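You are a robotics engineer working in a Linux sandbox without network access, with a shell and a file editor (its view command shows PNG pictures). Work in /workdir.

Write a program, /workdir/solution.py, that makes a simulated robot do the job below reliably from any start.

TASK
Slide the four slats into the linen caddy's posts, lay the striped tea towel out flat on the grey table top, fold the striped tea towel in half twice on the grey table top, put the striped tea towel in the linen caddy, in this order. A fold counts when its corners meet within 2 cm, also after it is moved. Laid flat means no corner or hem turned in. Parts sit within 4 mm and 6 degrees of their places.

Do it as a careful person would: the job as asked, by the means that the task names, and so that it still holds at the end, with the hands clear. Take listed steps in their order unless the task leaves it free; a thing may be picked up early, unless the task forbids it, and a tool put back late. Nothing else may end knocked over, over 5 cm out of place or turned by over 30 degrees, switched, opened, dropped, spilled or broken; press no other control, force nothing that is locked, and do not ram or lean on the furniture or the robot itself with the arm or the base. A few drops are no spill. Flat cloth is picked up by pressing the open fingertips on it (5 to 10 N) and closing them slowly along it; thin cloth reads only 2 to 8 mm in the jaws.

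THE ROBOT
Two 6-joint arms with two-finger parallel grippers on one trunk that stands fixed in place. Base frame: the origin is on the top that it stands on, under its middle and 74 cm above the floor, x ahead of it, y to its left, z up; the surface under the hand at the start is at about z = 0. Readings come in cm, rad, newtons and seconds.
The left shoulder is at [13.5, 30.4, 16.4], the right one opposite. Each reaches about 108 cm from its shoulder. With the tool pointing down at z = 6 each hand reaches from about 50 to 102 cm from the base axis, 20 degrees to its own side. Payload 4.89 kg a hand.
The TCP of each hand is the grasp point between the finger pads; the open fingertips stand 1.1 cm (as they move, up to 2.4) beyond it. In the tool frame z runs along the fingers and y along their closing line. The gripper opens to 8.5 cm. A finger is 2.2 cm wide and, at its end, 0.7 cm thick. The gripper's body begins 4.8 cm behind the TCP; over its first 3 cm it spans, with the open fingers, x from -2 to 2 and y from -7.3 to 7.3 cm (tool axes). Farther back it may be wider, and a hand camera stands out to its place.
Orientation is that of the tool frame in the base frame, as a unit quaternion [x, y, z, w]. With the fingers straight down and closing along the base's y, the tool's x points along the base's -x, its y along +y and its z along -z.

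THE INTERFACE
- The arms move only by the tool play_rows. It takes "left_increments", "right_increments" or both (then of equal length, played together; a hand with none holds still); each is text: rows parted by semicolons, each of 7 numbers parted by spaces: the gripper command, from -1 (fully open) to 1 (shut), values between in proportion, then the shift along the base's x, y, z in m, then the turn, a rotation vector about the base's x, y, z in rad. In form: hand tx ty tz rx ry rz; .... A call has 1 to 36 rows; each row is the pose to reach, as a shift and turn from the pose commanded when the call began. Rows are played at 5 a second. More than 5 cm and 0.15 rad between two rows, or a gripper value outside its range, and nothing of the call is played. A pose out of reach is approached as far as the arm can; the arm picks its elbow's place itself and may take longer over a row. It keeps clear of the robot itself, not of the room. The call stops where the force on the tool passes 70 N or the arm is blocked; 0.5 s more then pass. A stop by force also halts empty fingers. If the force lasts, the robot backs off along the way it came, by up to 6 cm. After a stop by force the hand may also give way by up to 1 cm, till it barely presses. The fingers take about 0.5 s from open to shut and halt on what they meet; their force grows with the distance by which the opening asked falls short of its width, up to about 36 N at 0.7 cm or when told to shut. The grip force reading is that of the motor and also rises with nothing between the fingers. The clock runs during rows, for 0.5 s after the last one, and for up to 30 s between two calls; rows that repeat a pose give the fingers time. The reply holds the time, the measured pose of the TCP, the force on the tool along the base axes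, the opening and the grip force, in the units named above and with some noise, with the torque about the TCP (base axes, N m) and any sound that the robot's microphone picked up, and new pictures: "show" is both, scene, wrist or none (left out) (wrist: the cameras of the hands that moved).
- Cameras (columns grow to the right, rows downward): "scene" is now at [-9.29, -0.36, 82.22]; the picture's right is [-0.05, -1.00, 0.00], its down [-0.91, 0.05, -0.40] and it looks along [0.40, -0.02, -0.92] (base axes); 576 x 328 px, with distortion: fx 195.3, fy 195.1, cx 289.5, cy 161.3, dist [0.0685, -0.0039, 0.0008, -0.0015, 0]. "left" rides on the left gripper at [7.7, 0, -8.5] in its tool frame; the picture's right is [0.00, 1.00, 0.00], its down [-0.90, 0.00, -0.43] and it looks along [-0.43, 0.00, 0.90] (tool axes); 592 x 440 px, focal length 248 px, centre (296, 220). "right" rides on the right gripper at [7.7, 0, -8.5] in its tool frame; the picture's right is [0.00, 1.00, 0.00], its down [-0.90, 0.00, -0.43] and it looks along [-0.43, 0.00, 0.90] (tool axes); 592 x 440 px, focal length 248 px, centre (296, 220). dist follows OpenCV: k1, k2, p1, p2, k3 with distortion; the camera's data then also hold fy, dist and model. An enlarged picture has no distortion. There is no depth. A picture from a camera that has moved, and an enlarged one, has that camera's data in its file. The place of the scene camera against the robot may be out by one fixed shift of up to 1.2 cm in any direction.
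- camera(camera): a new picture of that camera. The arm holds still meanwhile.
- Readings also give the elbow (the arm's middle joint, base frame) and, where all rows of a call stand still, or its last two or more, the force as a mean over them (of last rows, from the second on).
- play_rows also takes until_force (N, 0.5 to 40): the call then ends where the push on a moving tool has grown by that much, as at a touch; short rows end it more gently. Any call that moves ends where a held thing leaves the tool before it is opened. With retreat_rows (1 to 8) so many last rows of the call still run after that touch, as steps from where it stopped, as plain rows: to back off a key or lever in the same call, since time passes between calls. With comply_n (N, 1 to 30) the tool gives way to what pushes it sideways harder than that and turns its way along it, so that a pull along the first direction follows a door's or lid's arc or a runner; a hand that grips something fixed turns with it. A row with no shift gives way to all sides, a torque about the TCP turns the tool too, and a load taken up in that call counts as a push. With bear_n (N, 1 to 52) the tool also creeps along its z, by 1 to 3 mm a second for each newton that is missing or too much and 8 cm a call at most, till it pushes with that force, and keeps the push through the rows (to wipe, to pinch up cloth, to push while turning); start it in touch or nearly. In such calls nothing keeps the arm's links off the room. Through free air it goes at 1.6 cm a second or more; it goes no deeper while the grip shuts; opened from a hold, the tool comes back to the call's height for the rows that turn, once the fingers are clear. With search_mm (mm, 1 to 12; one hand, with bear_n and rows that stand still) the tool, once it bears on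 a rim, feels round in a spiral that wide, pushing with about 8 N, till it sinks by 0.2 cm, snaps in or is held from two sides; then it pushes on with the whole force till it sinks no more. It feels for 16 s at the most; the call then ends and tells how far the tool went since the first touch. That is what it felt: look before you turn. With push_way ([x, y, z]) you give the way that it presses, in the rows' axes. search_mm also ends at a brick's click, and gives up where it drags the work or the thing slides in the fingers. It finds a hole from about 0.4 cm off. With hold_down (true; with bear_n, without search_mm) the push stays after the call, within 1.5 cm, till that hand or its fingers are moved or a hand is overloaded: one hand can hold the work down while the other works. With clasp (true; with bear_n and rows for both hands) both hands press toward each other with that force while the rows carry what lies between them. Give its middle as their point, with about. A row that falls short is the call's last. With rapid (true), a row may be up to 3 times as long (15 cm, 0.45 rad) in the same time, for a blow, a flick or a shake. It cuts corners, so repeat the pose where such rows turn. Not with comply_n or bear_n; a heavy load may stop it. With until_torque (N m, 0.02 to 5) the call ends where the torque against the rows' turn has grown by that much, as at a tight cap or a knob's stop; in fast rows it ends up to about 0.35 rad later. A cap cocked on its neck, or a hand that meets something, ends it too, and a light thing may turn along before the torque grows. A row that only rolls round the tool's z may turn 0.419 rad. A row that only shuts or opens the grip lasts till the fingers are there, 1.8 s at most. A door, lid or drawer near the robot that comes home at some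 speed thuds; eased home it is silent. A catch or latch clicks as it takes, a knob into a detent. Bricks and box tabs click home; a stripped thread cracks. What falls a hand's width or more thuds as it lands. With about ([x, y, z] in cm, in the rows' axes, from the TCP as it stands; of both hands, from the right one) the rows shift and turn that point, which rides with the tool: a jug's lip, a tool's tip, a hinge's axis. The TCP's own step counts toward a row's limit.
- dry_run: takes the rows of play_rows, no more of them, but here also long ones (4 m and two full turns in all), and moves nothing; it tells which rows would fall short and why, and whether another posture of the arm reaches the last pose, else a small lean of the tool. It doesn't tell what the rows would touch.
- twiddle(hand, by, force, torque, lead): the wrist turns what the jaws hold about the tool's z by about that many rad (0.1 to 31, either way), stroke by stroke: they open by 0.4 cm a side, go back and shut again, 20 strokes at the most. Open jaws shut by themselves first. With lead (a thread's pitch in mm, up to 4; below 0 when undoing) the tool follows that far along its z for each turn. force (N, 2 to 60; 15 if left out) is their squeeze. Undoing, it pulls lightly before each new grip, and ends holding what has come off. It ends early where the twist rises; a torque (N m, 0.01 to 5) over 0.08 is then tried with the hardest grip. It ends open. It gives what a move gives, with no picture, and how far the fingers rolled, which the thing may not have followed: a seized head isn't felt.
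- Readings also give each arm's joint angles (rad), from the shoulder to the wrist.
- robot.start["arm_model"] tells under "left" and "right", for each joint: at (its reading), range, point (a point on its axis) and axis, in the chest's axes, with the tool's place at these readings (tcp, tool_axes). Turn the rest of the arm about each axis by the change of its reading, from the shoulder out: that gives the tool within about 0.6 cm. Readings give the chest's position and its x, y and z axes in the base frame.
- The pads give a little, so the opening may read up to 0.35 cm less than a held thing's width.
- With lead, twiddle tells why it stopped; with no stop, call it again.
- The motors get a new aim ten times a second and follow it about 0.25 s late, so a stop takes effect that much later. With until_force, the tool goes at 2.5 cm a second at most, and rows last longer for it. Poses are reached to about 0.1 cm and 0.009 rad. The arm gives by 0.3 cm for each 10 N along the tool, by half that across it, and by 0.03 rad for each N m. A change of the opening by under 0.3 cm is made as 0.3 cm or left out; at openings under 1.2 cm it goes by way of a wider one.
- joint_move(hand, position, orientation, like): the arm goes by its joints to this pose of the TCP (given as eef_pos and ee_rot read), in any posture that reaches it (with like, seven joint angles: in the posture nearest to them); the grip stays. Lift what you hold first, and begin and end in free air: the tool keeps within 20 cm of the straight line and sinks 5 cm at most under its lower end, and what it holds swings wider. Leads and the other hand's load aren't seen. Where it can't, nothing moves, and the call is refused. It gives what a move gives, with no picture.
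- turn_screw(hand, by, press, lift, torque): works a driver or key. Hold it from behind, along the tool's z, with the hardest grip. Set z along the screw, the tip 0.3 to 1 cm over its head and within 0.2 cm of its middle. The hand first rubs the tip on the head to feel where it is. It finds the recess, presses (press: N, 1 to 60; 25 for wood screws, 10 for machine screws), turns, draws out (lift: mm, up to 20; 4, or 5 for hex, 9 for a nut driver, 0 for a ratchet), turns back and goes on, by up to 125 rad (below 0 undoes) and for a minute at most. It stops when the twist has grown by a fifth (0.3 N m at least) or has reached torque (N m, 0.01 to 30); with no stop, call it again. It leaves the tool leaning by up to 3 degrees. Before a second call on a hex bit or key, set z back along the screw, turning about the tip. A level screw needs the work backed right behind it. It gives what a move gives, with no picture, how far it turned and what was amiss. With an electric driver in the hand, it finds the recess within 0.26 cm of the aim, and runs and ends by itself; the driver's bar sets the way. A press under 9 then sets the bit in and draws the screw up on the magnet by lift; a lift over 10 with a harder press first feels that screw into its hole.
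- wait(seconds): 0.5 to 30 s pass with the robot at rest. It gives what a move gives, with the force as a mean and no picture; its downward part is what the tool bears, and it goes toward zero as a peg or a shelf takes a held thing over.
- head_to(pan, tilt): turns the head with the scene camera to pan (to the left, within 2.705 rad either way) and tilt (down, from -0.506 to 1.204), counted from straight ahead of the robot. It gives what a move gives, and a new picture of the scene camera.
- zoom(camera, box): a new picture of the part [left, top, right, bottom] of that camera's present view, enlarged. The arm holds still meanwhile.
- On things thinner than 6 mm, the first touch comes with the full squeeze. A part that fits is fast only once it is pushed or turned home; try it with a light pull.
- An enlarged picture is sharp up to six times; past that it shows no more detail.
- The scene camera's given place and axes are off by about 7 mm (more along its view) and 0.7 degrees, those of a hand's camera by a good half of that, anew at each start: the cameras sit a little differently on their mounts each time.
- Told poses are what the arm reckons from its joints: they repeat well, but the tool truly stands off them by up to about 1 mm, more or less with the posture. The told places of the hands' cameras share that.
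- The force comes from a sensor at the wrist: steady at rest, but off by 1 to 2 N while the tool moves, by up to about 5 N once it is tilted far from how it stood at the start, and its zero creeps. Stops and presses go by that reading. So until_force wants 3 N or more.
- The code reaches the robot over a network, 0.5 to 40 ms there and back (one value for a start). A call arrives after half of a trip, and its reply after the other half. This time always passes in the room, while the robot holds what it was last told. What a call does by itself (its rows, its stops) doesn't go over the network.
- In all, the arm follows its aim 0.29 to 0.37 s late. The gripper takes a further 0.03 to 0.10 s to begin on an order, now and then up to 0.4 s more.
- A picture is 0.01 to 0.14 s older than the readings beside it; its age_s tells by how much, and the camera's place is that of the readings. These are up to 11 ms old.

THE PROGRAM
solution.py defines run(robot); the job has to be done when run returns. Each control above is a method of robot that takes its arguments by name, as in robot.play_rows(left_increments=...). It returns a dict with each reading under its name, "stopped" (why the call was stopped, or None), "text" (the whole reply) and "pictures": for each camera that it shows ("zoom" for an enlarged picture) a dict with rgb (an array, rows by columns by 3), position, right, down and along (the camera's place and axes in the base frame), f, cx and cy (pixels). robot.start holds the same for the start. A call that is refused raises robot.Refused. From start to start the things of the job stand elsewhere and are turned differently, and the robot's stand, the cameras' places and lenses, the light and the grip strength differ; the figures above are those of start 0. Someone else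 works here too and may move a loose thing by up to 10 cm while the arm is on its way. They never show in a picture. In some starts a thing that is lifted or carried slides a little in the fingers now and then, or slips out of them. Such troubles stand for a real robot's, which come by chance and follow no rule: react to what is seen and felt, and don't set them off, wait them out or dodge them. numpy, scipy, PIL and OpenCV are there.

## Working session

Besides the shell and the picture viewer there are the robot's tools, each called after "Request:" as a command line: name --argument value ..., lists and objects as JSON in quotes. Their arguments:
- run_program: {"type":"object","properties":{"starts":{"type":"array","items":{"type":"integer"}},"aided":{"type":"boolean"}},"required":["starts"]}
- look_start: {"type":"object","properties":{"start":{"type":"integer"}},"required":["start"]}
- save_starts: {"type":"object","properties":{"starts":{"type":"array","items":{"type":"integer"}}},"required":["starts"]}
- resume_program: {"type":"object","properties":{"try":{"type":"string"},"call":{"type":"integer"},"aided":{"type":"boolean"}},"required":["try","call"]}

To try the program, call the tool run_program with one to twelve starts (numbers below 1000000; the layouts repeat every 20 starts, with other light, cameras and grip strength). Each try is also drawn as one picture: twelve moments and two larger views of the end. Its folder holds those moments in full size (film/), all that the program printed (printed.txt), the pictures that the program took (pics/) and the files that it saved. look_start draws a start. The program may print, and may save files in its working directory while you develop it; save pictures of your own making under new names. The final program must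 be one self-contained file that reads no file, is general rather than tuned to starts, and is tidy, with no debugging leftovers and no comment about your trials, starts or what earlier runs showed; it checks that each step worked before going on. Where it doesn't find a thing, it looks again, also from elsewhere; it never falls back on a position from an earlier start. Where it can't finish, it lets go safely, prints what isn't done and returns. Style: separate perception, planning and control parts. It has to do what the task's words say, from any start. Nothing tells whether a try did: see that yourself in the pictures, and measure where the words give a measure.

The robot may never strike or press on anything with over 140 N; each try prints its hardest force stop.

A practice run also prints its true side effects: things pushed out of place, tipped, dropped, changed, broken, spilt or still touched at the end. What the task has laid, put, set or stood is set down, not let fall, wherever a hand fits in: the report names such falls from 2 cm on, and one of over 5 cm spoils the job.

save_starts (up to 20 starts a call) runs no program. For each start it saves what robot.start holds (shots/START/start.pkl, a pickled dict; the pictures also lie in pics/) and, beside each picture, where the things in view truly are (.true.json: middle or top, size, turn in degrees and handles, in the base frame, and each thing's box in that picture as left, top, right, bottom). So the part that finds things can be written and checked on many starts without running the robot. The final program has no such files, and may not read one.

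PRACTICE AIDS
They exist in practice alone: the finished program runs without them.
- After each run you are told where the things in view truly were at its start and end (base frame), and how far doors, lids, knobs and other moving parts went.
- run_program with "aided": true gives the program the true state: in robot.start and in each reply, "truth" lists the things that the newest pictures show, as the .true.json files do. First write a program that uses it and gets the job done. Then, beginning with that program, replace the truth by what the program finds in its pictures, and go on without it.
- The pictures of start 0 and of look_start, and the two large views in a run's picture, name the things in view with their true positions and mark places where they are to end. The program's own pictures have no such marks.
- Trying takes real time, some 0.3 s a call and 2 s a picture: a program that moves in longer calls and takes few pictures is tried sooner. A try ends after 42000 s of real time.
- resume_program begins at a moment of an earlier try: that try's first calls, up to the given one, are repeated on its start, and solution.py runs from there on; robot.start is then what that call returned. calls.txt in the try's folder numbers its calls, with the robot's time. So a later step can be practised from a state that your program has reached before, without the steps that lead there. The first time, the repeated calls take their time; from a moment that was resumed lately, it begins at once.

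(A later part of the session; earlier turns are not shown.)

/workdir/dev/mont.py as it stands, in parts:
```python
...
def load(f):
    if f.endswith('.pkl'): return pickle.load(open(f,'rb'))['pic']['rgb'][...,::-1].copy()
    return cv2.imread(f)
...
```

```bash
cd /workdir && cat src/74_towel.py; cat dev/base6.py; cat dev/harness.py
```

```text
# ======================================================================================
# The job: the towel
# ======================================================================================

NEAR_LEFT, FAR_LEFT, FAR_RIGHT, NEAR_RIGHT = range(4)
TUNE = dict(press=0.25, lay_z=0.5, lay_open=3.6, lay_sweep=4.0, fold_z=(0.9, 1.3), fold_open=3.0, fold_sweep=5.0, fold_bend=1.2,
            flap=(3.7, 3.7), stow_aside=1.3, stow_open=3.0, stow_sweep=0.5, rise=0.2)


class TowelFolder:
    """Spreads the towel, folds it twice and lays it in the caddy."""

    def __init__(self, arms, cameras, watch):
        self.arms, self.cameras, self.watch = arms, cameras, watch
        self.room = None

    def overview(self, hand):
        """A picture of the free part of the table; the other hand stays put if it holds the towel."""
        side = self.watch.caddy.pose.place[1]
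        pose = viewpoint([43.0, side - (41.0 if hand == RIGHT else 21.0), 0.0], 0.0, 0.15, 54.0)
        idle = {other: OUT_OF_THE_WAY[other] for other in HANDS if not self.holds(other)}
        self.arms.travel(idle | {hand: pose}, width=FULL_OPENING)
        self.arms.rest()
        return self.cameras.look(hand, block((47.0, side - 44.0), (28.0, 40.0), 0.0))

    def look(self, hand=RIGHT):
        view = self.overview(hand)
        self.room = self.room or find_room(view, self.watch.caddy)
        towel = Towel.seen_in(view, self.room)
        if towel is None:
            raise Setback("the towel is not to be seen")
        return towel

    def pinch(self, poses, width=PINCH_OPENING):
        """Press the open fingertips on the cloth and close them along it."""
        arms = self.arms
        arms.travel({hand: pose.shifted(1.5 * UP) for hand, pose in poses.items()}, width=width)
        for hand in poses:
            arms.push(hand, -2.5 * UP, 4.0)
        parts = np.linspace(0.0, 1.0, 7)
        depths = TUNE['press'] - 0.06 * parts - 0.02 * (np.arange(len(parts)) % 2)
        arms.follow({hand: [arms.aims[hand].shifted(-depth * UP) for depth in depths] for hand in poses},
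                    {hand: width * (1 - parts) for hand in poses})
        arms.shift(poses, 1.5 * UP)
        self.check_hold(poses)

    def holds(self, hand):
        return self.arms.widths[hand] == 0.0 and self.arms.opening(hand) > 0.06

    def check_hold(self, hands):
        if not all(map(self.holds, hands)):
            raise Setback("the towel is not in the fingers")

    def release(self, hands, width, sweep):
        """Open the jaws and stroke the cloth that was in them flat."""
        arms = self.arms
        arms.grip(hands, width)
        low = {hand: arms.aims[hand].shifted(at_height(sweep, TUNE['rise'])) for hand in hands}
        arms.move(low, {hand: pose.shifted(3.0 * UP) for hand, pose in low.items()}, step=1.5)

    def spread(self):
        for _ in range(5):
            towel = self.look()
            if towel.lies_flat():
                return towel
            try:
                ends = hem_ends(towel, self.room)
                if ends:
                    self.pinch({hand: corner_pinch(hand, corner) for hand, corner in ends.items()})
                    self.lay_out()
                else:
                    self.find_hem(towel)
                self.release(HANDS, TUNE['lay_open'], np.array([-TUNE['lay_sweep'], 0.0]))
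            except Setback as setback:
                print(f"Spreading the towel again: {setback}")
                self.let_go()
        raise Setback("the towel doesn't lie flat")

    def find_hem(self, towel):
        """Go from corner to corner, hand over hand, until the hands hold the two ends of a hem."""
        choice = first_hold(towel, self.room)
        if choice is None:
            raise Setback("the towel is out of reach")
        holder, held = choice
        self.pinch({holder: corner_pinch(holder, held)})
        self.trail(holder)
        for _ in range(3):
            self.check_hold([holder])
            free = OTHER[holder]
            corner = next_hold(self.look(free), self.room, free, self.arms.aims[holder].place)
            if corner is None:
                raise Setback("no second corner is within reach")
            self.pinch({free: corner_pinch(free, corner)})
            if abs(self.lay_out() - HEM_SPAN) < 2.5:
                return
            if corner.is_true or not held.is_true:
                holder, held = free, corner
            self.release([OTHER[holder]], PINCH_OPENING, np.array([-TUNE['lay_sweep'], 0.0]))

    def trail(self, hand):
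        """Let the towel hang from one hand and draw it out along the table."""
        arms, room = self.arms, self.room
        start, end = np.array([44.0, room.left - 6.0]), np.array([44.0, max(room.right + 4.0, room.left - 60.0)])
        while not within_reach(hand, end):
            end[1] += 1.0
        arms.move({hand: raised(arms.aims[hand], 30.0)}, {hand: tip_pose(start, 55.0, np.pi / 2)})
        self.shake([hand])
        arms.move({hand: tip_pose(end, 0.6, np.pi / 2)}, step=3.5)

    def shake(self, hands):
        swings = 4.8 * np.sin(np.arange(1, 13) * np.pi / 2)
        self.arms.follow({hand: [self.arms.aims[hand].shifted([swing, 0.0, 0.0]) for swing in swings] for hand in hands})
        self.arms.rest(1.5)

    def lay_out(self):
        """Stretch the towel between the hands and draw it over the far edge onto the table; returns their span."""
        arms, room = self.arms, self.room
        near = spread_middle(room)[0] - TOWEL_SHORT / 2
        span = distance(arms.aims[LEFT].place, arms.aims[RIGHT].place) - 1.0

        def hands_at(x, height):
            left = room.left - CADDY_BERTH - PINCH_ASIDE
            return held_apart(np.array([x, left - max(span, HEM_SPAN) / 2]), span, height)

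        arms.move({hand: raised(arms.aims[hand], 22.0) for hand in HANDS}, hands_at(near + 18.0, 36.0), step=3.5)
        arms.rest()
        slack = self.pull()
        while span < 52.0 and self.pull() < slack + 1.5:
            self.check_hold(HANDS)
            span += 1.2
            arms.move(hands_at(near + 18.0, 36.0))
        taut, span = span, span - 1.0
        arms.move(hands_at(near + 18.0, 36.0))
        self.shake(HANDS)
        self.check_hold(HANDS)
        beyond = room.far + 3.0
        while not within_reach(LEFT, hands_at(beyond + 3.0, 0.0)[LEFT].place):
            beyond -= 1.0
        arms.move(hands_at(beyond, 32.0), step=3.0)
        arms.rest()
        arms.move(hands_at(beyond - 3.0, 18.0), hands_at(near + 1.5, TUNE['lay_z']), step=2.5)
        self.check_hold(HANDS)
        return taut

    def pull(self):
        """The force with which the towel draws the two hands together."""
        return (self.arms.force(RIGHT)[1] - self.arms.force(LEFT)[1]) / 2

    def corner_near(self, hand, place, outward):
        """The towel's outermost point round a place, as this hand's camera sees it."""
        towel = Towel.seen_in(self.cameras.look(hand, block(place, (11.0, 11.0), 0.0)), self.room)
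        nearby = [point for point in towel.outline if distance(point, place) < 8.0] if towel else []
        if not nearby:
            raise Setback("the corner to fold on is not to be seen")
        return max(nearby, key=lambda point: point @ outward) + 0.15 * outward

    def fold_over(self, expected, way, number):
        """Bring the raised edge down on the two corners that lie about there."""
        arms = self.arms
        arms.rest()
        self.check_hold(HANDS)
        along = unit(expected[LEFT] - expected[RIGHT])
        targets = {hand: self.corner_near(hand, expected[hand], unit(way + SIDE[hand] * along)) for hand in HANDS}
        arms.follow(sweeping_paths(arms.aims, fold_releases(targets, way, TUNE['fold_z'][number], TUNE['flap'][number]), TUNE['fold_bend'], 2.0))
        self.check_hold(HANDS)
        self.release(HANDS, TUNE['fold_open'], TUNE['fold_sweep'] * way)

    def fold_length(self, towel):
        """Raise the left end, which draws the right end within reach of both hands, and lay it on that."""
        arms, corners = self.arms, towel.oblong()
        pinches = edge_pinches({LEFT: corners[FAR_LEFT], RIGHT: corners[NEAR_LEFT]}, towel.middle)
        spacing = distance(*(pose.place for pose in pinches.values()))
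        crease = np.array([spread_middle(self.room)[0], self.room.left - 3.5])
        self.pinch(pinches)
        arms.move(*(held_apart(crease + [0.0, y], spacing, z, -np.pi / 2) for y, z in ((0.0, 30.0), (-1.0, 20.0))), step=2.5)
        expected = {hand: crease + [SIDE[hand] * TOWEL_SHORT / 2, -TOWEL_LONG / 2] for hand in HANDS}
        self.fold_over(expected, np.array([0.0, -1.0]), 0)

    def fold_width(self, towel):
        """Lay the near hems on the far ones."""
        arms, corners = self.arms, towel.oblong()
        way = unit(corners[FAR_LEFT] + corners[FAR_RIGHT] - corners[NEAR_LEFT] - corners[NEAR_RIGHT])
        self.pinch(edge_pinches({LEFT: corners[NEAR_LEFT], RIGHT: corners[NEAR_RIGHT]}, towel.middle))
        arms.shift(HANDS, at_height(12.0 * way, 10.5), step=2.0)
        self.fold_over({LEFT: corners[FAR_LEFT], RIGHT: corners[FAR_RIGHT]}, way, 1)

    def stow(self, towel):
        """Carry the folded towel by its hems, turn it lengthwise to the caddy and lay it in."""
        arms, corners, caddy = self.arms, towel.oblong(), self.watch.caddy.pose
        pinches = edge_pinches({LEFT: corners[FAR_LEFT], RIGHT: corners[FAR_RIGHT]}, towel.middle, {RIGHT: TUNE['stow_aside']})
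        left, right = (pinches[hand].place[:2] for hand in HANDS)
        spacing, first_turn = distance(left, right), heading(left - right) - np.pi / 2
        turn = wrap(caddy.yaw, np.pi) + np.pi / 2
        way, middle = direction(turn), caddy.place[:2] + (TUNE['stow_aside'] - PINCH_ASIDE) / 2 * left_of(direction(turn))
        self.pinch(pinches, PINCH_OPENING + 0.6)
        start = (left + right) / 2 - 10.0 * direction(first_turn)
        arms.move(*(held_apart(start, spacing, z, first_turn) for z in (14.0, 24.0)), step=2.0)
        self.check_hold(HANDS)
        stages = [held_apart(start + part * (middle - 7.5 * way - start), spacing, 24.0, first_turn + part * (turn - first_turn))
                  for part in eased(18)]
        arms.follow({hand: [stage[hand] for stage in stages] for hand in HANDS})
        self.check_hold(HANDS)
        arms.move(*(held_apart(middle + y * way, spacing, CADDY_FLOOR + z, turn) for y, z in ((-7.5, 14.0), (4.0, 1.0))), step=1.8)
        self.check_hold(HANDS)
        self.release(HANDS, TUNE['stow_open'], TUNE['stow_sweep'] * way)

    def let_go(self):
        """After a setback: lay down what is still held, and open both hands."""
        arms = self.arms
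        for hand in sorted(HANDS, key=self.holds):
            if self.holds(hand) and not self.holds(OTHER[hand]) and arms.aims[hand].place[2] > FINGERTIP + 3.0:
                self.trail(hand)
            arms.grip([hand], PINCH_OPENING)
            arms.travel({hand: OUT_OF_THE_WAY[hand]})
SHOW_TOWEL = True
@dataclass(frozen=True)
class Rail:
    middle: np.ndarray
    spacing: float
    height: float
    turn: float = 0.0
    @staticmethod
    def between(poses):
        left, right = (poses[hand].place for hand in HANDS)
        return Rail((left + right)[:2] / 2, distance(left, right), (left + right)[2] / 2 - FINGERTIP, heading(left - right) - np.pi / 2)
    def poses(self):
        return held_apart(self.middle, self.spacing, self.height, self.turn)
    def numbers(self):
        return np.r_[self.middle, self.spacing, self.height, self.turn]
def rail_paths(rails, step):
    stages = []
    for a, b in zip(rails, rails[1:]):
        change = b.numbers() - a.numbers()
        rows = max(np.linalg.norm(change[:4]) + abs(change[4]) * a.spacing / 2, 32 * abs(change[4])) / step
        for part in eased(rows):
            x, y, *rest = a.numbers() + part * change
            stages.append(Rail(np.array([x, y]), *rest).poses())
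    return {hand: [stage[hand] for stage in stages] for hand in HANDS}
def describe(t, tag):
    log('TOWEL', tag, 'area %.2f' % (t.area / 1350), 'size', t.size(), 'uneven %.1f' % t.unevenness(), 'oblong', t.oblong().round(1).tolist(), [(c.place.round(1).tolist(), round(float(c.score), 2)) for c in t.corners if c.score > 0.3]); return t
_look = TowelFolder.look
TowelFolder.look = lambda self, *a: describe(_look(self, *a), '')
def peek(self, hands):
    for h in hands: self.cameras.look(h, self.arms.pose(h).outward(block((0, 0), (3, 7), 0.1) + [0, 0, 3]))
def scene(self):
    m = Rail.between(self.arms.aims); self.cameras.look('scene', block(m.middle, (22, 26), m.height + 4))
def crease_pinches(towel, aside):
    c = towel.oblong()
    near, far = (c[NEAR_LEFT] + c[NEAR_RIGHT]) / 2, (c[FAR_LEFT] + c[FAR_RIGHT]) / 2
    way = unit(far - near); near, far = near + aside * way, far - aside * way
    while reach_to_spare(LEFT, at_height(far, CLEAR_HEIGHT)) < 0: far = far - 0.2 * way
    while distance(near, ARM_BASE[RIGHT]) < 27: near = near + 0.2 * way
    return Rail((near + far) / 2, distance(near, far), 0.0, heading(way) - np.pi / 2)
def carry(self, *rails, step=2.5):
    s = self.arms.follow(rail_paths([Rail.between(self.arms.aims), *rails], step))
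    if s: raise Setback(s)
    self.check_hold(HANDS)
def pinch(self, poses, width=PINCH_OPENING):
    arms = self.arms
    arms.travel({hand: pose.shifted(1.5 * UP) for hand, pose in poses.items()}, width=width)
    for hand in poses:
        arms.push(hand, -2.8 * UP, 4.0)
    parts = np.linspace(0.0, 1.0, int(width / 0.55) + 1); widths = width * (1 - parts)
    depths = P['press'] - 0.06 * parts - 0.02 * (np.arange(len(parts)) % 2) + tip_reach(width) - [tip_reach(w) for w in widths]
    arms.follow({hand: [arms.aims[hand].shifted(-depth * UP) for depth in depths] for hand in poses}, {hand: widths for hand in poses})
    arms.shift(poses, 1.5 * UP)
    self.check_hold(poses)
TowelFolder.pinch = pinch
def fold(self, towel, n):
    arms, room = self.arms, self.room
    size = towel.size(); drop, breadth = (size[1] + size[3]) / 4, (size[0] + size[2]) / 2
    rail = crease_pinches(towel, P['aside'][n])
    offset = (rail.middle - towel.oblong().mean(axis=0)) @ direction(rail.turn + np.pi / 2)
    self.pinch(rail.poses(), P['w'][n]); peek(self, HANDS)
    y = room.left - 4.0 - breadth / 2 + offset
    up = replace(rail, middle=np.array([rail.middle[0], max(y, rail.middle[1])]), height=drop + 2.0)
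    carry(self, up, step=2.0); scene(self)
    out = Rail(np.array([room.far + 3.0, y]), rail.spacing, drop + 2.0)
    while reach_to_spare(LEFT, out.poses()[LEFT].place) < 0: out = replace(out, middle=out.middle - [0.5, 0])
    carry(self, replace(out, middle=np.array([50.0, y])), out); arms.rest(); scene(self)
    carry(self, replace(out, middle=out.middle - [2.0, 0], height=drop * 0.45), replace(out, middle=np.array([36.0, y]), height=P['z'][n]), step=2.0)
    peek(self, HANDS); arms.grip(HANDS, 3.0); peek(self, HANDS)
    self.release(HANDS, 3.0, np.array([-5.0, 0.0]))
def run(robot):
    try: go(robot)
    except Setback as e: print('FAILED', e)
def setup(robot):
    robot = prepared(robot); arms = Arms(robot); cams = Cameras(robot, arms); watch = CaddyWatch(arms, cams)
    cams.corrections[LEFT] = np.array([0.1855311370001148, 0.6363435080982724, -0.09748756785998249, -0.00168070632743552, 0.004189659541022817, -0.0069116379815663785])
    cams.corrections[RIGHT] = np.array([0.19112100426210593, -0.241395678374685, 0.28310448218549716, -0.0007959129251565775, 0.00205269980932993, 0.003400883933600777])
    watch.caddy = caddy_body(Pose(np.array([46.42, 8.08, 0]), spin(np.radians(0.83))))
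    f = TowelFolder(arms, cams, watch); f.room = Room(67.14, -71.05, watch.caddy)
    return f
def rake_pose(pin, outward, yaw, width, dip, height):
    """The inner fingertip at the pin, the outer one so much lower."""
    roll = min(dip / (width + 0.35), P.get('maxroll', 0.08))
    tilt = Rotation.from_rotvec(roll * at_height(left_of(outward)))
    tip = at_height(pin, height)
    return Pose(tip + tilt.apply(at_height(width / 2 * outward, tip_reach(width))), tilt * spin(yaw) * FINGERS_DOWN)
def rake(self, spots, dip):
    """spots: hand -> (point on the edge, outward, yaw)"""
    arms = self.arms; w = P['L'] + P['out']
    def pose(h, width, height): e, o, yaw = spots[h]; return rake_pose(e - P['L'] * o, o, yaw, width, dip, height)
    arms.travel({h: pose(h, w, 2.0) for h in spots}, width=w)
    level = {}
    for h in spots:
        arms.push(h, -2.8 * UP, 4.0); level[h] = arms.aims[h].place[2] - pose(h, w, 0).place[2]
    log('LEVEL', level)
    widths = np.linspace(w, P['stop'], int((w - P['stop']) / P['step']) + 1)
    ws = [w, w, *widths, widths[-1]]; cmd = [w, w, w, *widths]
    paths = {h: [pose(h, x, level[h] - P['press'] - 0.02 * (k % 2)) for k, x in enumerate(ws)] for h in spots}
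    for a, b in ((0, 3), (3, 7), (7, 99)) if P.get('split') else ((0, 99),):
        arms.follow({h: paths[h][a:b] for h in spots}, {h: cmd[a:b] for h in spots})
        if P.get('split'): peek(self, spots)
    if P['stop']:
        arms.move({h: pose(h, P['stop'], level[h]) for h in spots}); arms.grip(spots, 0.0)
    arms.shift(spots, 1.5 * UP); peek(self, spots)
    self.check_hold(spots)
def fold2(self, towel):
    arms, c = self.arms, towel.oblong()
    along = unit(c[FAR_LEFT] - c[NEAR_LEFT]); out = left_of(along)
    spots = {LEFT: (c[FAR_LEFT] - P['aside'] * along - 0.3 * out, out, heading(-along)), RIGHT: (c[NEAR_LEFT] + P['aside'] * along - 0.3 * out, out, heading(along))}
    rake(self, spots, P['dip'])
    rail = Rail.between(arms.aims)
    top = Rail(np.array([rail.middle[0], self.room.left - 5.0]), rail.spacing, 17.0, rail.turn)
    carry(self, top, replace(top, middle=top.middle - 1.0 * out, height=11.0), step=2.0)
    arms.rest()
    expected = {h: top.middle + SIDE[h] * 11.25 * along - 12.0 * out for h in HANDS}
    targets = {h: self.corner_near(h, expected[h], unit(SIDE[h] * along - out)) for h in HANDS}
    log('TARGETS', targets, 'expected', expected)
    along = unit(targets[LEFT] - targets[RIGHT]); out = left_of(along)
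    goal = Rail(targets[LEFT] - (P['aside'] + rail.spacing / 2) * along + P['flap'] * out, rail.spacing, P['z'], heading(along) - np.pi / 2)
    arms.follow(sweeping_paths(arms.aims, goal.poses(), 1.2, 2.0)); peek(self, HANDS)
    arms.grip(HANDS, P['open']); peek(self, HANDS)
    for d in P['sweeps']: arms.shift(HANDS, at_height(-d * out), step=1.0); peek(self, HANDS)
    arms.shift(HANDS, 3 * UP); peek(self, HANDS)
def quick(f): return describe(Towel.seen_in(f.cameras.look(RIGHT, block((47.0, -36.0), (28.0, 40.0), 0.0)), f.room), '')
N = int(os.path.basename(os.getcwd())[:3])


# ---------------- development harness ----------------
import pickle, time, sys, traceback, os
np.set_printoptions(precision=2, suppress=True, linewidth=200)
_LOG = open('log.txt', 'w', buffering=1)
def log(*a): print(*a, file=_LOG)
class Spy:
    def __init__(s, robot):
        s._r = robot; s.start = robot.start; s.Refused = robot.Refused; s.n = 0; s.last = robot.start; s.truth = robot.start.get('truth')
    def __getattr__(s, name):
        f = getattr(s._r, name)
        def call(**kw):
            who = '/'.join(fr.name for fr in traceback.extract_stack()[:-1] if fr.filename == traceback.extract_stack()[-1].filename and fr.name not in ('run', 'follow', 'traced', '<listcomp>', '<dictcomp>', '<genexpr>', '<lambda>'))[-48:]
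            try: r = f(**kw)
            except Exception as e:
                log('REFUSED', who, name, repr(e)[:300]); raise
            s.n += 1
            if 'clock' in r:
                s.last = r
                hs = [h for h in HANDS if h + '_increments' in kw] or (HANDS if name != 'dry_run' else [])
                log('#%d t=%.1f %s' % (s.n, r['clock'], who), *['| %s %s y%.1f F%s T%s op%s' % (h[0], r[h + '_eef_pos'], np.degrees(wrap(Pose(0, Rotation.from_quat(r[h + '_ee_rot'])).yaw + np.pi)), r[h + '_wrist_force'], r[h + '_wrist_torque'], r[h + '_opening']) for h in hs], ('STOP ' + r['stopped'][:90]) if r['stopped'] else '')
                extra = [l for l in r['text'].split('\n') if not l.startswith(('clock', 'left_', 'right_', 'chest', 'head', 'stopped', 'left joints', 'right joints'))]
                if extra: log('  NOTE', *extra)
            for cam, pic in (r.get('pictures') or {}).items():
                s.truth = r.get('truth')
                pickle.dump(dict(pic=pic, cam=kw.get('camera'), who=who, truth=s.truth, last={k: v for k, v in s.last.items() if k not in ('pictures', 'text', 'truth')}), open('snap_%03d.pkl' % s.n, 'wb'))
                log('#%d PIC %s %s' % (s.n, kw.get('camera'), who), *[(t['own_corners'], t['lies_open'], t['top_z']) for t in s.truth or [] if 'own_corners' in t and SHOW_TOWEL])
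            return r
        return call
SHOW_TOWEL = False
def brief(x):
    if isinstance(x, Pose): return 'P(%s y%.2f)' % (x.place.round(2), np.degrees(x.yaw))
    if isinstance(x, Body): return 'B' + brief(x.pose) + str(np.degrees(x.pose.turn.as_euler('ZYX'))[1:].round(1))
    if isinstance(x, Fit): return 'Fit(%s a=%.2f n=%d)' % (brief(x.body), x.agreement, sum(m.expected for m in x.matches))
    if isinstance(x, dict): return '{' + ', '.join('%s: %s' % (k, brief(v)) for k, v in x.items()) + '}'
    if isinstance(x, (list, tuple)): return '[' + ', '.join(brief(v) for v in x[:8]) + ']'
    if isinstance(x, np.ndarray): return str(x.round(2).tolist()) if x.size <= 16 else 'arr%s' % (x.shape,)
    if isinstance(x, (float, np.floating)): return '%.3f' % x
    if x is None or isinstance(x, (str, int, bool, np.bool_)): return str(x)
    if hasattr(x, '__dataclass_fields__') and not isinstance(x, (View, EdgeMatches, Grid)): return type(x).__name__ + '(' + ', '.join(brief(getattr(x, k)) for k in x.__dataclass_fields__) + ')'
    return type(x).__name__
def trace(owner, *names):
    for name in names:
        f = globals().get(name) if owner is None else getattr(owner, name, None)
        if f is None: continue
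        def make(f, name):
            def traced(*a, **k):
                t = time.process_time()
                try: r = f(*a, **k)
                except Setback as e:
                    log('  !', name, 'SETBACK', e); raise
                log('  >', name, brief(r)[:600], '(%.1fs)' % (time.process_time() - t)); return r
            return traced
        if owner is None: globals()[name] = make(f, name)
        else: setattr(owner, name, make(f, name))
def prepared(robot):
    spy = Spy(robot)
    if set(spy.start.get('pictures') or {}) != {'scene', 'left', 'right'} or 'left_eef_pos' not in spy.start:
        st = dict(spy.wait(seconds=0.5)); st['pictures'] = {c: spy.camera(camera=c)['pictures'][c] for c in ('left', 'right', 'scene')}; st['truth'] = spy.truth; spy.start = st
    return spy
def seed():
    import re
    return int(re.findall(r'start(\d+)', os.getcwd())[-1])
```

```bash
cd /workdir && cat src/70_survey.py src/72_slats.py src/52_slat_plans.py
```

```text
# ======================================================================================
# The job: keeping track of the caddy
# ======================================================================================

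OUT_OF_SIGHT = {LEFT: hand_pose([58.0, 30.0, 36.0], 0.0), RIGHT: hand_pose([58.0, -12.0, 36.0], 0.0)}
OUT_OF_THE_WAY = {LEFT: hand_pose([48.0, 42.0, 30.0], 0.0), RIGHT: hand_pose([48.0, -42.0, 30.0], 0.0)}
WORK_AREA = block((45.0, -3.0), (30.0, 62.0), POST_TOP)


class CaddyWatch:
    """Knows where the caddy is, which of its sides are filled, and where the loose slats are."""

    def __init__(self, arms, cameras):
        self.arms, self.cameras = arms, cameras
        self.caddy = None
        self.filled = set()
        self.loose = []

    def seated(self, caddy=None):
        return [slots(caddy or self.caddy)[side] for side in sorted(self.filled)]

    def overview(self):
        self.arms.travel(OUT_OF_SIGHT)
        return self.cameras.look("scene", WORK_AREA)

    def view_from(self, hand, pose, points):
        self.arms.travel(OUT_OF_THE_WAY | {hand: pose})
        self.arms.rest()
        return self.cameras.look(hand, points)

    def search(self):
        """Find the caddy roughly: from the head, or failing that from a hand."""
        caddy = spot_caddy(self.overview())
        for y in (10.0, 35.0, -15.0):
            caddy = caddy or spot_caddy(self.view_from(LEFT, viewpoint([45.0, y, 0.0], 0.0, 0.1, 46.0), WORK_AREA))
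        if caddy is None:
            raise Setback("the caddy is not to be seen")
        self.caddy = self.turned_like_before(caddy)

    def turned_like_before(self, caddy):
        before = self.caddy.pose.yaw if self.caddy else 0.0
        return caddy.at(Pose(caddy.pose.place, spin(before + wrap(caddy.pose.yaw - before, np.pi))))

    def surroundings(self):
        return self.caddy.pose.outward(block((0.0, 0.0), CADDY_HALF + 2.5, POST_TOP))

    def sighting(self, view, freedom, held=()):
        """The caddy fitted to a picture, from where it was or else from where it is spotted."""
        for spot in (lambda _: self.caddy, spot_caddy):
            guess = spot(view)
            if guess is not None:
                guess = self.turned_like_before(guess)
                fit = fit_body([view], guess, freedom, [*self.seated(guess), *self.loose, *held])
                if fit.agreement > 0.75:
                    return fit
        return None

    def calibrate(self, hand):
        """Look at the caddy from several sides to learn how this hand's camera is mounted."""
        sightings = []
        for yaw, aside in itertools.product((0.0, -np.pi / 2, -np.pi / 4), (15.0, -15.0)):
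            yaw *= SIDE[hand]
            target = self.caddy.pose.place + at_height(aside * left_of(direction(yaw)), 3.0)
            if len(sightings) < 4 and within_reach(hand, target + [4.0, -4.0 * SIDE[hand], 0.0]):
                view = self.view_from(hand, viewpoint(target, yaw, 0.1, 36.0), self.surroundings())
                fit = self.sighting(view, NEARLY_ON_TABLE)
                sightings += fit.matches if fit else []
        if len(sightings) >= 3:
            correction, caddy, error = calibrate(sightings, self.caddy)
            if error < 0.6:
                self.cameras.corrections[hand], self.caddy = correction, caddy
                return
        raise Setback(f"the {hand} camera's views of the caddy don't agree")

    def measure(self, hand=LEFT, aside=0.0):
        """Look at the caddy from above and take its place from that."""
        for _ in range(2):
            pose = viewpoint(self.caddy.pose.place + [0.0, aside, 3.0], 0.0, 0.1, 38.0)
            view = self.view_from(hand, pose, self.surroundings())
            fit = self.sighting(view, ON_TABLE)
            if fit:
                self.caddy = fit.body
                return view
            self.search()
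        raise Setback("the caddy can't be made out clearly")

    def check_slats(self):
        """Measure the caddy and forget every slat that isn't where it should be."""
        view = self.measure(aside=5.0)
        for side in sorted(self.filled):
            slot = slots(self.caddy)[side]
            others = [self.caddy, *self.loose, *(slots(self.caddy)[other] for other in self.filled - {side})]
            fit = fit_body([view], slot, ON_TABLE / 20, others, 5)
            if fit.agreement < 0.5 or not sits_in(fit.body, slot):
                self.filled.remove(side)
        if self.loose:
            view = self.cameras.look(LEFT, np.concatenate([slat.corners() for slat in self.loose]))
            fits = [fit_body([view], slat, ON_TABLE / 10, self.beside(slat), 5) for slat in self.loose]
            self.loose = [slat for slat, fit in zip(self.loose, fits) if fit.agreement > 0.5]

    def beside(self, slat):
        return [self.caddy, *self.seated(), *(other for other in self.loose if other is not slat)]

    def missing(self):
        """The lengths of the slats that aren't accounted for."""
        return set(Counter(map(slat_length, slots(self.caddy))) - Counter(map(slat_length, self.seated() + self.loose)))

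    def inspect(self, place, yaw):
        """Look for slats round a place, from above it and from both sides of this direction."""
        middle, yaw = at_height(place, 2.0), easier_yaw(LEFT, place, yaw)
        poses = [viewpoint(middle + at_height(aside * left_of(direction(yaw))), yaw, 0.1, 37.0)
                 for aside in np.linspace(-18.0, 18.0, 13)]
        poses = [pose for pose in poses if within_reach(LEFT, pose.place)]
        if len(poses) < 5:
            return
        above = min(poses[2:-2], key=lambda pose: distance(pose.place, middle))
        views = [self.view_from(LEFT, pose, block(place, (18.0, 18.0), POST_TOP))
                 for pose in (poses[0], above, poses[-1])]
        for slat in find_slats(views, middle, self.caddy, self.seated() + self.loose, self.missing()):
            sides = {side for side, slot in enumerate(slots(self.caddy)) if sits_in(slat, slot)}
            self.filled |= sides
            self.loose += [] if sides else [slat]

    def take_stock(self, last_seen=None):
        """Account for all four slats, looking first where one was last seen and then everywhere."""
        self.check_slats()
        if self.missing() and last_seen is not None:
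            self.inspect(last_seen.place, last_seen.yaw)
        if self.missing():
            known = [*self.seated(), *self.loose]
            patches = spot_green(self.overview())
            patches.sort(key=lambda patch: any(slat.gap([at_height(patch[0], 3.0)]) < 3.0 for slat in known))
            for place, yaw in patches:
                if self.missing():
                    self.inspect(place, yaw)


# ======================================================================================
# The job: the slats
# ======================================================================================

class SlatFitter:
    """Slides the slats into the posts with the left hand."""

    def __init__(self, arms, cameras, watch):
        self.arms, self.cameras, self.watch = arms, cameras, watch
        self.last_seen = None

    def fit_all(self):
        watch = self.watch
        for _ in range(16):
            watch.take_stock(self.last_seen)
            empty = {side: slot for side, slot in enumerate(slots(watch.caddy)) if side not in watch.filled}
            if not empty:
                return
            choices = [(slat, slat_grasp(slat, watch.beside(slat)), side) for slat in watch.loose
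                       for side, slot in empty.items() if slat_length(slot) == slat_length(slat)]
            if not choices:
                raise Setback("a slat is not to be found")
            slat, grasp, side = min(choices, key=lambda choice: distance(choice[0].pose.place, watch.caddy.pose.place))
            try:
                self.advance(slat, grasp, side)
            except Setback as setback:
                print(f"Trying a slat again: {setback}")
                self.let_go()
        raise Setback("a slat won't go into its posts")

    def advance(self, slat, grasp, side):
        """Bring a slat one step nearer: free it, lay it flat, stand it up or slide it in."""
        grasp = self.approach(slat, grasp)
        held = grasp.pose.inward(self.last_seen.place)
        if grasp.room < 0.0 and not grasp.by_faces:
            self.draw_clear(slat, grasp)
            return
        self.pick(slat, grasp)
        if grasp.by_faces:
            self.slide_in(slat, held, side)
        elif grasp.lean > 1.25 and self.arms.opening(LEFT) > SLAT_HEIGHT - 0.4:
            self.stand_up(held)
        else:
            self.set_on_floor(LEFT, held)

    def approach(self, slat, grasp):
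        """Stop over the slat and make sure that it is still there."""
        others = self.watch.beside(slat)
        self.watch.loose = [other for other in self.watch.loose if other is not slat]
        self.last_seen = slat.pose
        self.arms.travel({LEFT: grasp.pose.shifted(12.0 * UP)}, width=grasp.width)
        fit = fit_body([self.cameras.look(LEFT, slat.corners())], slat, ON_TABLE / 10, others, 6)
        if fit.agreement < 0.35:
            raise Setback("the slat has been moved")
        if grasp.lean > 0.1:
            return grasp
        self.last_seen = fit.body.pose
        return slat_grasp(fit.body, others)

    def pick(self, slat, grasp):
        arms = self.arms
        arms.move({LEFT: grasp.pose.nudged([0.0, 0.0, -4.5, 0.0, 0.0, 0.0])})
        if arms.push(LEFT, grasp.pose.place - arms.aims[LEFT].place, 5.0, step=0.5):
            if distance(arms.pose(LEFT).place, grasp.pose.place) > (1.5 if grasp.by_faces else 0.4):
                raise Setback("the fingers don't get round the slat")
            arms.shift([LEFT], 0.25 * UP)
        arms.grip([LEFT], 0.0)
        self.check_hold(LEFT)
        self.carry(LEFT, arms.aims[LEFT].shifted((CARRY_HEIGHT - slat.corners()[:, 2].min()) * UP))

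    def holds(self, hand):
        return self.arms.widths[hand] == 0.0 and self.arms.opening(hand) > SLAT_THICKNESS / 2

    def check_hold(self, hand):
        if not self.holds(hand):
            raise Setback("the slat is not in the fingers")

    def carry(self, hand, *poses):
        try:
            self.arms.move(*({hand: pose} for pose in poses), step=3.0)
        finally:
            self.last_seen = self.arms.pose(hand)
        self.check_hold(hand)

    def slide_in(self, slat, held, side):
        arms, watch = self.arms, self.watch
        home = holding_pose(LEFT, held, slots(watch.caddy)[side].pose, arms.aims[LEFT].yaw + np.pi)
        inward = unit(at_height(watch.caddy.pose.place - slots(watch.caddy)[side].pose.place))
        self.carry(LEFT, home.shifted(3.0 * inward + (CARRY_HEIGHT - CADDY_FLOOR) * UP))
        in_hand = slat.at(arms.pose(LEFT) * Pose(held, FINGERS_DOWN))
        view = self.cameras.look(LEFT, watch.surroundings())
        fit = fit_body([view], watch.caddy, ON_TABLE / 10, [in_hand, *watch.seated()], 5)
        if fit.agreement < 0.3 or distance(fit.body.pose.place, watch.caddy.pose.place) > 0.25:
            watch.measure()
            home = holding_pose(LEFT, held, slots(watch.caddy)[side].pose, home.yaw + np.pi)
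        self.carry(LEFT, home.shifted((CARRY_HEIGHT - CADDY_FLOOR) * UP))
        self.find_grooves(home)
        arms.push(LEFT, (home.place[2] - 0.6 - arms.aims[LEFT].place[2]) * UP, 10.0, step=0.4)
        self.release(LEFT)
        watch.filled.add(side)

    def find_grooves(self, home):
        """Lower the slat gently, a little to one side or the other until it enters both posts."""
        arms = self.arms
        rim = home.shifted((POST_TOP - CADDY_FLOOR) * UP)
        arms.push(LEFT, (rim.place[2] + 0.35 - arms.aims[LEFT].place[2]) * UP, 4.0)
        for along, across, turn in GROOVE_SEARCH:
            self.check_hold(LEFT)
            height = max(arms.aims[LEFT].place[2] + 0.15, rim.place[2] + 0.4)
            goal = raised(rim.nudged([along, across, 0.0, 0.0, 0.0, turn]), height)
            arms.move({LEFT: goal})
            arms.trim(LEFT, goal)
            if not arms.push(LEFT, (rim.place[2] - 1.2 - height) * UP, 3.5, step=0.2):
                return
            arms.shift([LEFT], 0.2 * UP)
        raise Setback("the slat doesn't enter the grooves")

    def release(self, hand):
        self.arms.grip([hand], min(self.arms.opening(hand) + SLAT_OPENING - SLAT_THICKNESS, FULL_OPENING))
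        self.arms.move({hand: raised(self.arms.aims[hand], CLEAR_HEIGHT)}, step=3.0)

    def set_on_floor(self, hand, held):
        """Set a slat down slantwise in the middle of the caddy, where there is room all round it."""
        spot = self.watch.caddy.pose * Pose((CARRY_HEIGHT + SLAT_HEIGHT / 2) * UP, spin(0.55))
        self.carry(hand, holding_pose(hand, held, spot, self.arms.aims[hand].yaw + np.pi))
        self.arms.push(hand, -(CARRY_HEIGHT + SLAT_HEIGHT / 2) * UP, 4.0, step=0.4)
        self.release(hand)

    def stand_up(self, held):
        """Pass a slat that is held flat to the right hand, which stands it on its edge."""
        arms = self.arms
        place = at_height(self.watch.caddy.pose.place, CARRY_HEIGHT + SLAT_HEIGHT / 2)
        giver, taker = handover_poses(place, held)
        self.carry(LEFT, giver)
        taken, taker = taker.inward(place), arms.pose(LEFT) * giver.inverse() * taker
        arms.move({RIGHT: taker.nudged([0.0, 0.0, -7.0, 0.0, 0.0, 0.0])}, width=SLAT_OPENING + 1.0)
        arms.push(RIGHT, taker.place - arms.aims[RIGHT].place, 5.0, step=0.5)
        arms.grip([RIGHT], 0.0)
        self.check_hold(RIGHT)
        arms.grip([LEFT], SLAT_HEIGHT + 1.5)
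        arms.move({LEFT: arms.aims[LEFT].nudged([0.0, 0.0, -8.0, 0.0, 0.0, 0.0])}, {LEFT: OUT_OF_THE_WAY[LEFT]})
        self.set_on_floor(RIGHT, taken)

    def draw_clear(self, slat, grasp):
        """Slide a lying slat away from its neighbours with the fingertips."""
        arms, others = self.arms, self.watch.beside(slat)
        ways = [side * at_height(left_of(direction(slat.pose.yaw))) for side in (-1, 1)]
        way = max(ways, key=lambda each: min(thing.gap([at_height(slat.pose.place + 4 * each, 4.0)]) for thing in others))
        arms.move({LEFT: Pose(slat.pose.place + (FINGERTIP + 3.0) * UP, grasp.pose.turn)}, width=0.5)
        arms.push(LEFT, -4.0 * UP, 4.0)
        arms.shift([LEFT], -0.1 * UP)
        arms.push(LEFT, 3.0 * way, 8.0)
        self.release(LEFT)

    def let_go(self):
        """After a setback: empty hands draw back, and a slat that is still held is set down."""
        arms = self.arms
        holder = next((hand for hand in HANDS if self.holds(hand)), None)
        for hand in set(HANDS) - {holder}:
            if arms.aims[hand].place[2] < 2 * CLEAR_HEIGHT:
                arms.grip([hand], max(arms.widths[hand], SLAT_OPENING))
                arms.move({hand: arms.aims[hand].nudged([0.0, 0.0, -8.0, 0.0, 0.0, 0.0])})
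            if holder:
                arms.travel({hand: OUT_OF_THE_WAY[hand]})
        if holder:
            try:
                self.set_on_floor(holder, np.array([0.0, 0.0, SLAT_HEIGHT / 2 - SLAT_BITE]))
            except Setback:
                self.release(holder)


# ======================================================================================
# Planning: the slats
# ======================================================================================

SLAT_OPENING = 2.2
SLAT_BITE = 1.1
CARRY_HEIGHT = POST_TOP + 1.8

# Shifts along and across a slat, and turns, with which it is offered to the grooves.
GROOVE_SEARCH = [(0, 0, 0), (0, 0.08, 0), (0, -0.08, 0), (0, 0, 0.006), (0, 0, -0.006),
                 (0.3, 0, 0), (-0.3, 0, 0), (0, 0.16, 0), (0, -0.16, 0)]


def slots(caddy):
    """The four slats as they are to sit."""
    x, y = POST_PLACE
    sides = [(LONG_SLAT, 0, -y, 0), (LONG_SLAT, 0, y, 0), (SHORT_SLAT, x, 0, np.pi / 2), (SHORT_SLAT, -x, 0, np.pi / 2)]
    return [slat_body(length, caddy.pose * Pose(np.array([*xy, SLAT_TOP - SLAT_HEIGHT / 2]), spin(yaw)))
            for length, *xy, yaw in sides]


def sits_in(slat, slot):
    """Whether a slat is within 3.5 mm and a few degrees of this place."""
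    aligned = np.abs(np.diag((slot.pose.turn.inv() * slat.pose.turn).as_matrix())).min() > np.cos(0.07)
    return slat_length(slat) == slat_length(slot) and aligned and distance(slat.pose.place, slot.pose.place) < 0.35


@dataclass(frozen=True)
class SlatGrasp:
    """A way to take a slat: lean is how far it is from standing, span the width between the jaws."""
    pose: Pose
    width: float
    span: float
    lean: float
    room: float

    @property
    def by_faces(self):
        return self.span == SLAT_THICKNESS


def slat_grasp(slat, obstacles):
    """Take a standing slat by its faces and a fallen one by its edges, where the fingers have room."""
    along, _, upward = slat.pose.turn.as_matrix().T
    upward = upward if upward[2] > 0 else -upward
    along = along * np.sign(along[:2] @ direction(easier_yaw(LEFT, slat.pose.place, heading(along))))
    over = unit(UP - along[2] * along)
    lean = float(np.arccos(min(upward @ over, 1.0)))
    if lean < 0.45:
        over, span, width, rise = upward, SLAT_THICKNESS, SLAT_OPENING, SLAT_HEIGHT / 2 - SLAT_BITE
    else:
        span = SLAT_HEIGHT * np.sin(lean) + SLAT_THICKNESS * np.cos(lean)
        lower_corner = (SLAT_THICKNESS * np.sin(lean) - SLAT_HEIGHT * np.cos(lean)) / 2
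        width, rise = span + 1.1, lower_corner - 0.45 + tip_reach(span)
    turn = Rotation.from_matrix(np.column_stack([-along, np.cross(over, along), -over]))
    grasps = []
    for offset in (0, 2, -2, 4, -4, 6, -6, 8, -8):
        pose = Pose(slat.pose.place + offset * along + rise * over, turn)
        room = min(thing.gap(pose.outward(finger_skin(width))) for thing in obstacles)
        grasps.append(SlatGrasp(pose, width, span, lean, min(room, 0.2)))
    return max(grasps, key=lambda grasp: grasp.room)


def holding_pose(hand, held, goal, near):
    """The hand's pose, with the fingers down, that puts the middle of a held slat at the goal."""
    yaw = near + wrap(goal.yaw - near, np.pi)
    if abs(wrist_angle(hand, goal.place, yaw)) > WRIST_RANGE - 0.3:
        yaw += np.pi
    pose = hand_pose(goal.place, yaw)
    return pose.shifted(-pose.turn.apply(held))


def handover_poses(place, held):
    """The hands lean apart, so that the right one meets the edge of the slat that the left holds flat."""
    slat = Pose(place, Rotation.from_rotvec([np.pi / 4, 0.0, 0.0]))
    turn = slat.turn.inv() * FINGERS_DOWN
    aside = held[0] - 6.0 * (1 if held[0] > 0 else -1)
    taker = slat * hand_pose([aside, 0.0, SLAT_HEIGHT / 2 - SLAT_BITE + 0.5], 0.0)
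    return Pose(place - turn.apply(held), turn), taker
```

```bash
cd /workdir && cat dev/x5.py; echo ------; tail -40 dev/x7.py; echo ------; cat dev/peeks.py dev/looks.py dev/lg.sh dev/sh.sh; ls runs | tail -50; python3 - <<'E'
import json,glob
f=sorted(glob.glob('shots/1/pics/*scene*.true.json'))[0]
print(json.dumps([t for t in json.load(open(f))['things'] if 'towel' in str(t)] if isinstance(json.load(open(f)),dict) else [t for t in json.load(open(f)) if 'towel' in str(t)])[:1500])
E
```

```text
SHOW_TOWEL = True
trace(None, 'find_room', 'hem_ends', 'first_hold', 'next_hold'); trace(TowelFolder, 'corner_near', 'lay_out')
def describe(t, tag):
    log('TOWEL', tag, 'area %.2f' % (t.area / 1350), 'size', t.size(), 'uneven %.1f' % t.unevenness(), 'oblong', t.oblong().round(1).tolist(), [(c.place.round(1).tolist(), round(float(c.score), 2)) for c in t.corners if c.score > 0.3]); return t
_look = TowelFolder.look
TowelFolder.look = lambda self, *a: describe(_look(self, *a), '')
_release = TowelFolder.release
def peek(self, hands):
    for h in hands: self.cameras.look(h, self.arms.pose(h).outward(block((0, 0), (3, 7), 0.1) + [0, 0, 3]))
def release(self, hands, width, sweep):
    peek(self, hands); self.arms.grip(hands, width); peek(self, hands); _release(self, hands, width, sweep)
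TowelFolder.release = release
def run(robot):
    try: go(robot)
    except Setback as e: print('FAILED', e)
def go(robot):
    robot = prepared(robot); arms = Arms(robot); cams = Cameras(robot, arms); watch = CaddyWatch(arms, cams)
    arms.grip(HANDS, 2.2)
    watch.search(); watch.calibrate(LEFT); watch.calibrate(RIGHT)
    f = TowelFolder(arms, cams, watch)
    for h in HANDS: log('CORR', h, *cams.corrections[h])
    t = f.spread(); log('STAGE flat')
    f.fold_length(t); t = f.look(); log('STAGE fold1')
    f.fold_width(t); t = f.look(); log('STAGE fold2')
    f.stow(t); watch.view_from(RIGHT, viewpoint(watch.caddy.pose.place, 0.0, 0.1, 42.0), watch.surroundings()); log('STAGE stowed')
------
    ws = [w, w, *widths, widths[-1]]; cmd = [w, w, w, *widths]
    paths = {h: [pose(h, x, level[h] - P['press'] - 0.02 * (k % 2)) for k, x in enumerate(ws)] for h in spots}
    for a, b in ((0, 3), (3, 7), (7, 99)) if P.get('split') else ((0, 99),):
        arms.follow({h: paths[h][a:b] for h in spots}, {h: cmd[a:b] for h in spots})
        if P.get('split'): peek(self, spots)
    if P['stop']:
        arms.move({h: pose(h, P['stop'], level[h]) for h in spots}); arms.grip(spots, 0.0)
    arms.shift(spots, 1.5 * UP); peek(self, spots)
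    self.check_hold(spots)
def fold2(self, towel):
    arms, c = self.arms, towel.oblong()
    along = unit(c[FAR_LEFT] - c[NEAR_LEFT]); out = left_of(along)
    spots = {LEFT: (c[FAR_LEFT] - P['aside'] * along - 0.3 * out, out, heading(-along)), RIGHT: (c[NEAR_LEFT] + P['aside'] * along - 0.3 * out, out, heading(along))}
    rake(self, spots, P['dip'])
    rail = Rail.between(arms.aims)
    top = Rail(np.array([rail.middle[0], self.room.left - 5.0]), rail.spacing, 17.0, rail.turn)
    carry(self, top, replace(top, middle=top.middle - 1.0 * out, height=11.0), step=2.0)
    arms.rest()
    expected = {h: top.middle + SIDE[h] * 11.25 * along - 12.0 * out for h in HANDS}
    targets = {h: self.corner_near(h, expected[h], unit(SIDE[h] * along - out)) for h in HANDS}
    log('TARGETS', targets, 'expected', expected)
    along = unit(targets[LEFT] - targets[RIGHT]); out = left_of(along)
    goal = Rail(targets[LEFT] - (P['aside'] + rail.spacing / 2) * along + P['flap'] * out, rail.spacing, P['z'], heading(along) - np.pi / 2)
    arms.follow(sweeping_paths(arms.aims, goal.poses(), 1.2, 2.0)); peek(self, HANDS)
    arms.grip(HANDS, P['open']); peek(self, HANDS)
    for d in P['sweeps']: arms.shift(HANDS, at_height(-d * out), step=1.0); peek(self, HANDS)
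    arms.shift(HANDS, 3 * UP); peek(self, HANDS)
def quick(f): return describe(Towel.seen_in(f.cameras.look(RIGHT, block((47.0, -36.0), (28.0, 40.0), 0.0)), f.room), '')
N = int(os.path.basename(os.getcwd())[:3])
P = dict(press=0.25, aside=(2.5, 1.5), w=(4.7, 5.0), z=(0.6, 0.9))
TUNE['rise'] = 0.0
def go(robot):
    f = setup(robot); arms = f.arms; log(P); c = quick(f).oblong()
    def tip(x, y, z): return {RIGHT: tip_pose([x, y], z, np.pi / 2)}
    def see(): arms.shift([RIGHT], 3 * UP); peek(f, [RIGHT])
    arms.travel(tip(35, -52.2, 0.4), width=0.3); arms.move(tip(29.0, -52.2, 0.4), step=1.0); see()
    arms.travel(tip(35, -9.2, 0.4)); arms.move(tip(30.0, -9.2, 0.4), step=1.0); arms.push(RIGHT, -1 * UP, 4.0); arms.shift([RIGHT], -0.25 * UP); arms.rest(1.0); see()
    arms.travel(tip(60.2, -52.6, 2.5)); arms.push(RIGHT, -3 * UP, 4.0); see()
    arms.travel(tip(59.2, -52.6, 1.5)); arms.push(RIGHT, -3 * UP, 4.0); arms.shift([RIGHT], -0.25 * UP); arms.rest(5.0); see()
    f.look()
------
import sys; sys.path.insert(0,'/workdir/dev')
from lib import *
ims=[];names=[]
for a in sys.argv[3:]:
    run,lo,hi=a.split(':')
    for p in pics(run,sys.argv[2]):
        if int(lo)<=int(p)<=int(hi):
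            im=rec(run,p)['pic']['rgb'][...,::-1]; w=1560//int(sys.argv[1]); ims.append(cv2.resize(im,(w,w*im.shape[0]//im.shape[1]),interpolation=cv2.INTER_AREA)); names.append(run.split('start')[1]+':'+p)
mont(ims,int(sys.argv[1]),'/workdir/v/a.png',1,names)
import sys; sys.path.insert(0,'/workdir/dev')
from lib import *
import re
def corr(run):
    L=[l for l in open(f'/workdir/runs/{run}/log.txt') if l.startswith('CORR')]
    return {l.split()[1]:np.array(l.split()[2:],float) for l in L}
if __name__=='__main__':
  scale=float(sys.argv[1]); rows=[]
  for run in sys.argv[2:]:
    run=os.path.basename(run); s=int(run.split('start')[1]); ims=[]
    for p in pics(run,'look/overview'):
        r=rec(run,p); t,im=draw_towel(View.of(r['pic']).remounted(corr(run).get(r['cam'],np.zeros(6))),room_of(s),r['truth'],scale=scale)
        im=np.ascontiguousarray(im); cv2.putText(im,f'{s}:{p}',(2,12),0,.4,(0,255,255)); ims.append(im)
    rows.append(ims)
  n=max(map(len,rows)); n=min(n,int(1600/rows[0][0].shape[1]))
  mont([im for r in rows for im in r+[r[0]*0]*(-len(r)%n)],n,'/workdir/v/a.png')
#!/bin/bash
# lg.sh run from to
awk -v a=$2 -v b=$3 '/^#/{n=substr($1,2)+0} n>=a&&n<=b' /workdir/runs/$1/log.txt | grep -v "peek" | sed 's/ T\[[^]]*\]//g; s/stopped in row//; s/the force on the tool changed.*//' | cut -c1-${4:-210}
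#!/bin/bash
for r in "$@"; do tail -n +5 /workdir/runs/${r}_start*/log.txt | sed 's/ T\[[^]]*\]//g; s/STOP.*//; s/\[[0-9.]*, -\?[0-9.]*, \([0-9.]*\)\] y[-0-9.]*/z\1/g' | cut -c1-140; done
011_start28
011_start30
011_start31
011_start32
011_start34
011_start35
011_start36
011_start4
012_start2
012_start21
012_start32
012_start35
012_start37
012_start38
012_start39
012_start4
013_start1
014_start0
014_start1
014_start2
014_start3
014_start4
014_start7
015_start0
015_start1
015_start12
015_start2
015_start3
015_start7
016_start1
017_start1
018_start1
019_start1
020_start1
021_start1
022_start1
023_start1
024_start1
025_start1
026_start1
027_start1
028_start1
029_start1
030_start1
031_start1
032_start1
033_start1
034_start1
035_start1
036_start1
[{"name": "striped tea towel", "centre": [44.3, -27.4, 2.1], "corners": [[35.5, -34.8, 1.7], [53.1, -34.0, 0.1], [48.0, -17.8, 1.2], [35.9, -20.3, 0.1]], "top_z": 6.2, "own_corners": [[32.4, -29.8, 0.1], [35.9, -20.3, 0.1], [41.0, -20.1, 0.1], [53.1, -34.0, 0.1]], "lies_open": 0.21, "box": [290, 85, 344, 136]}]
```

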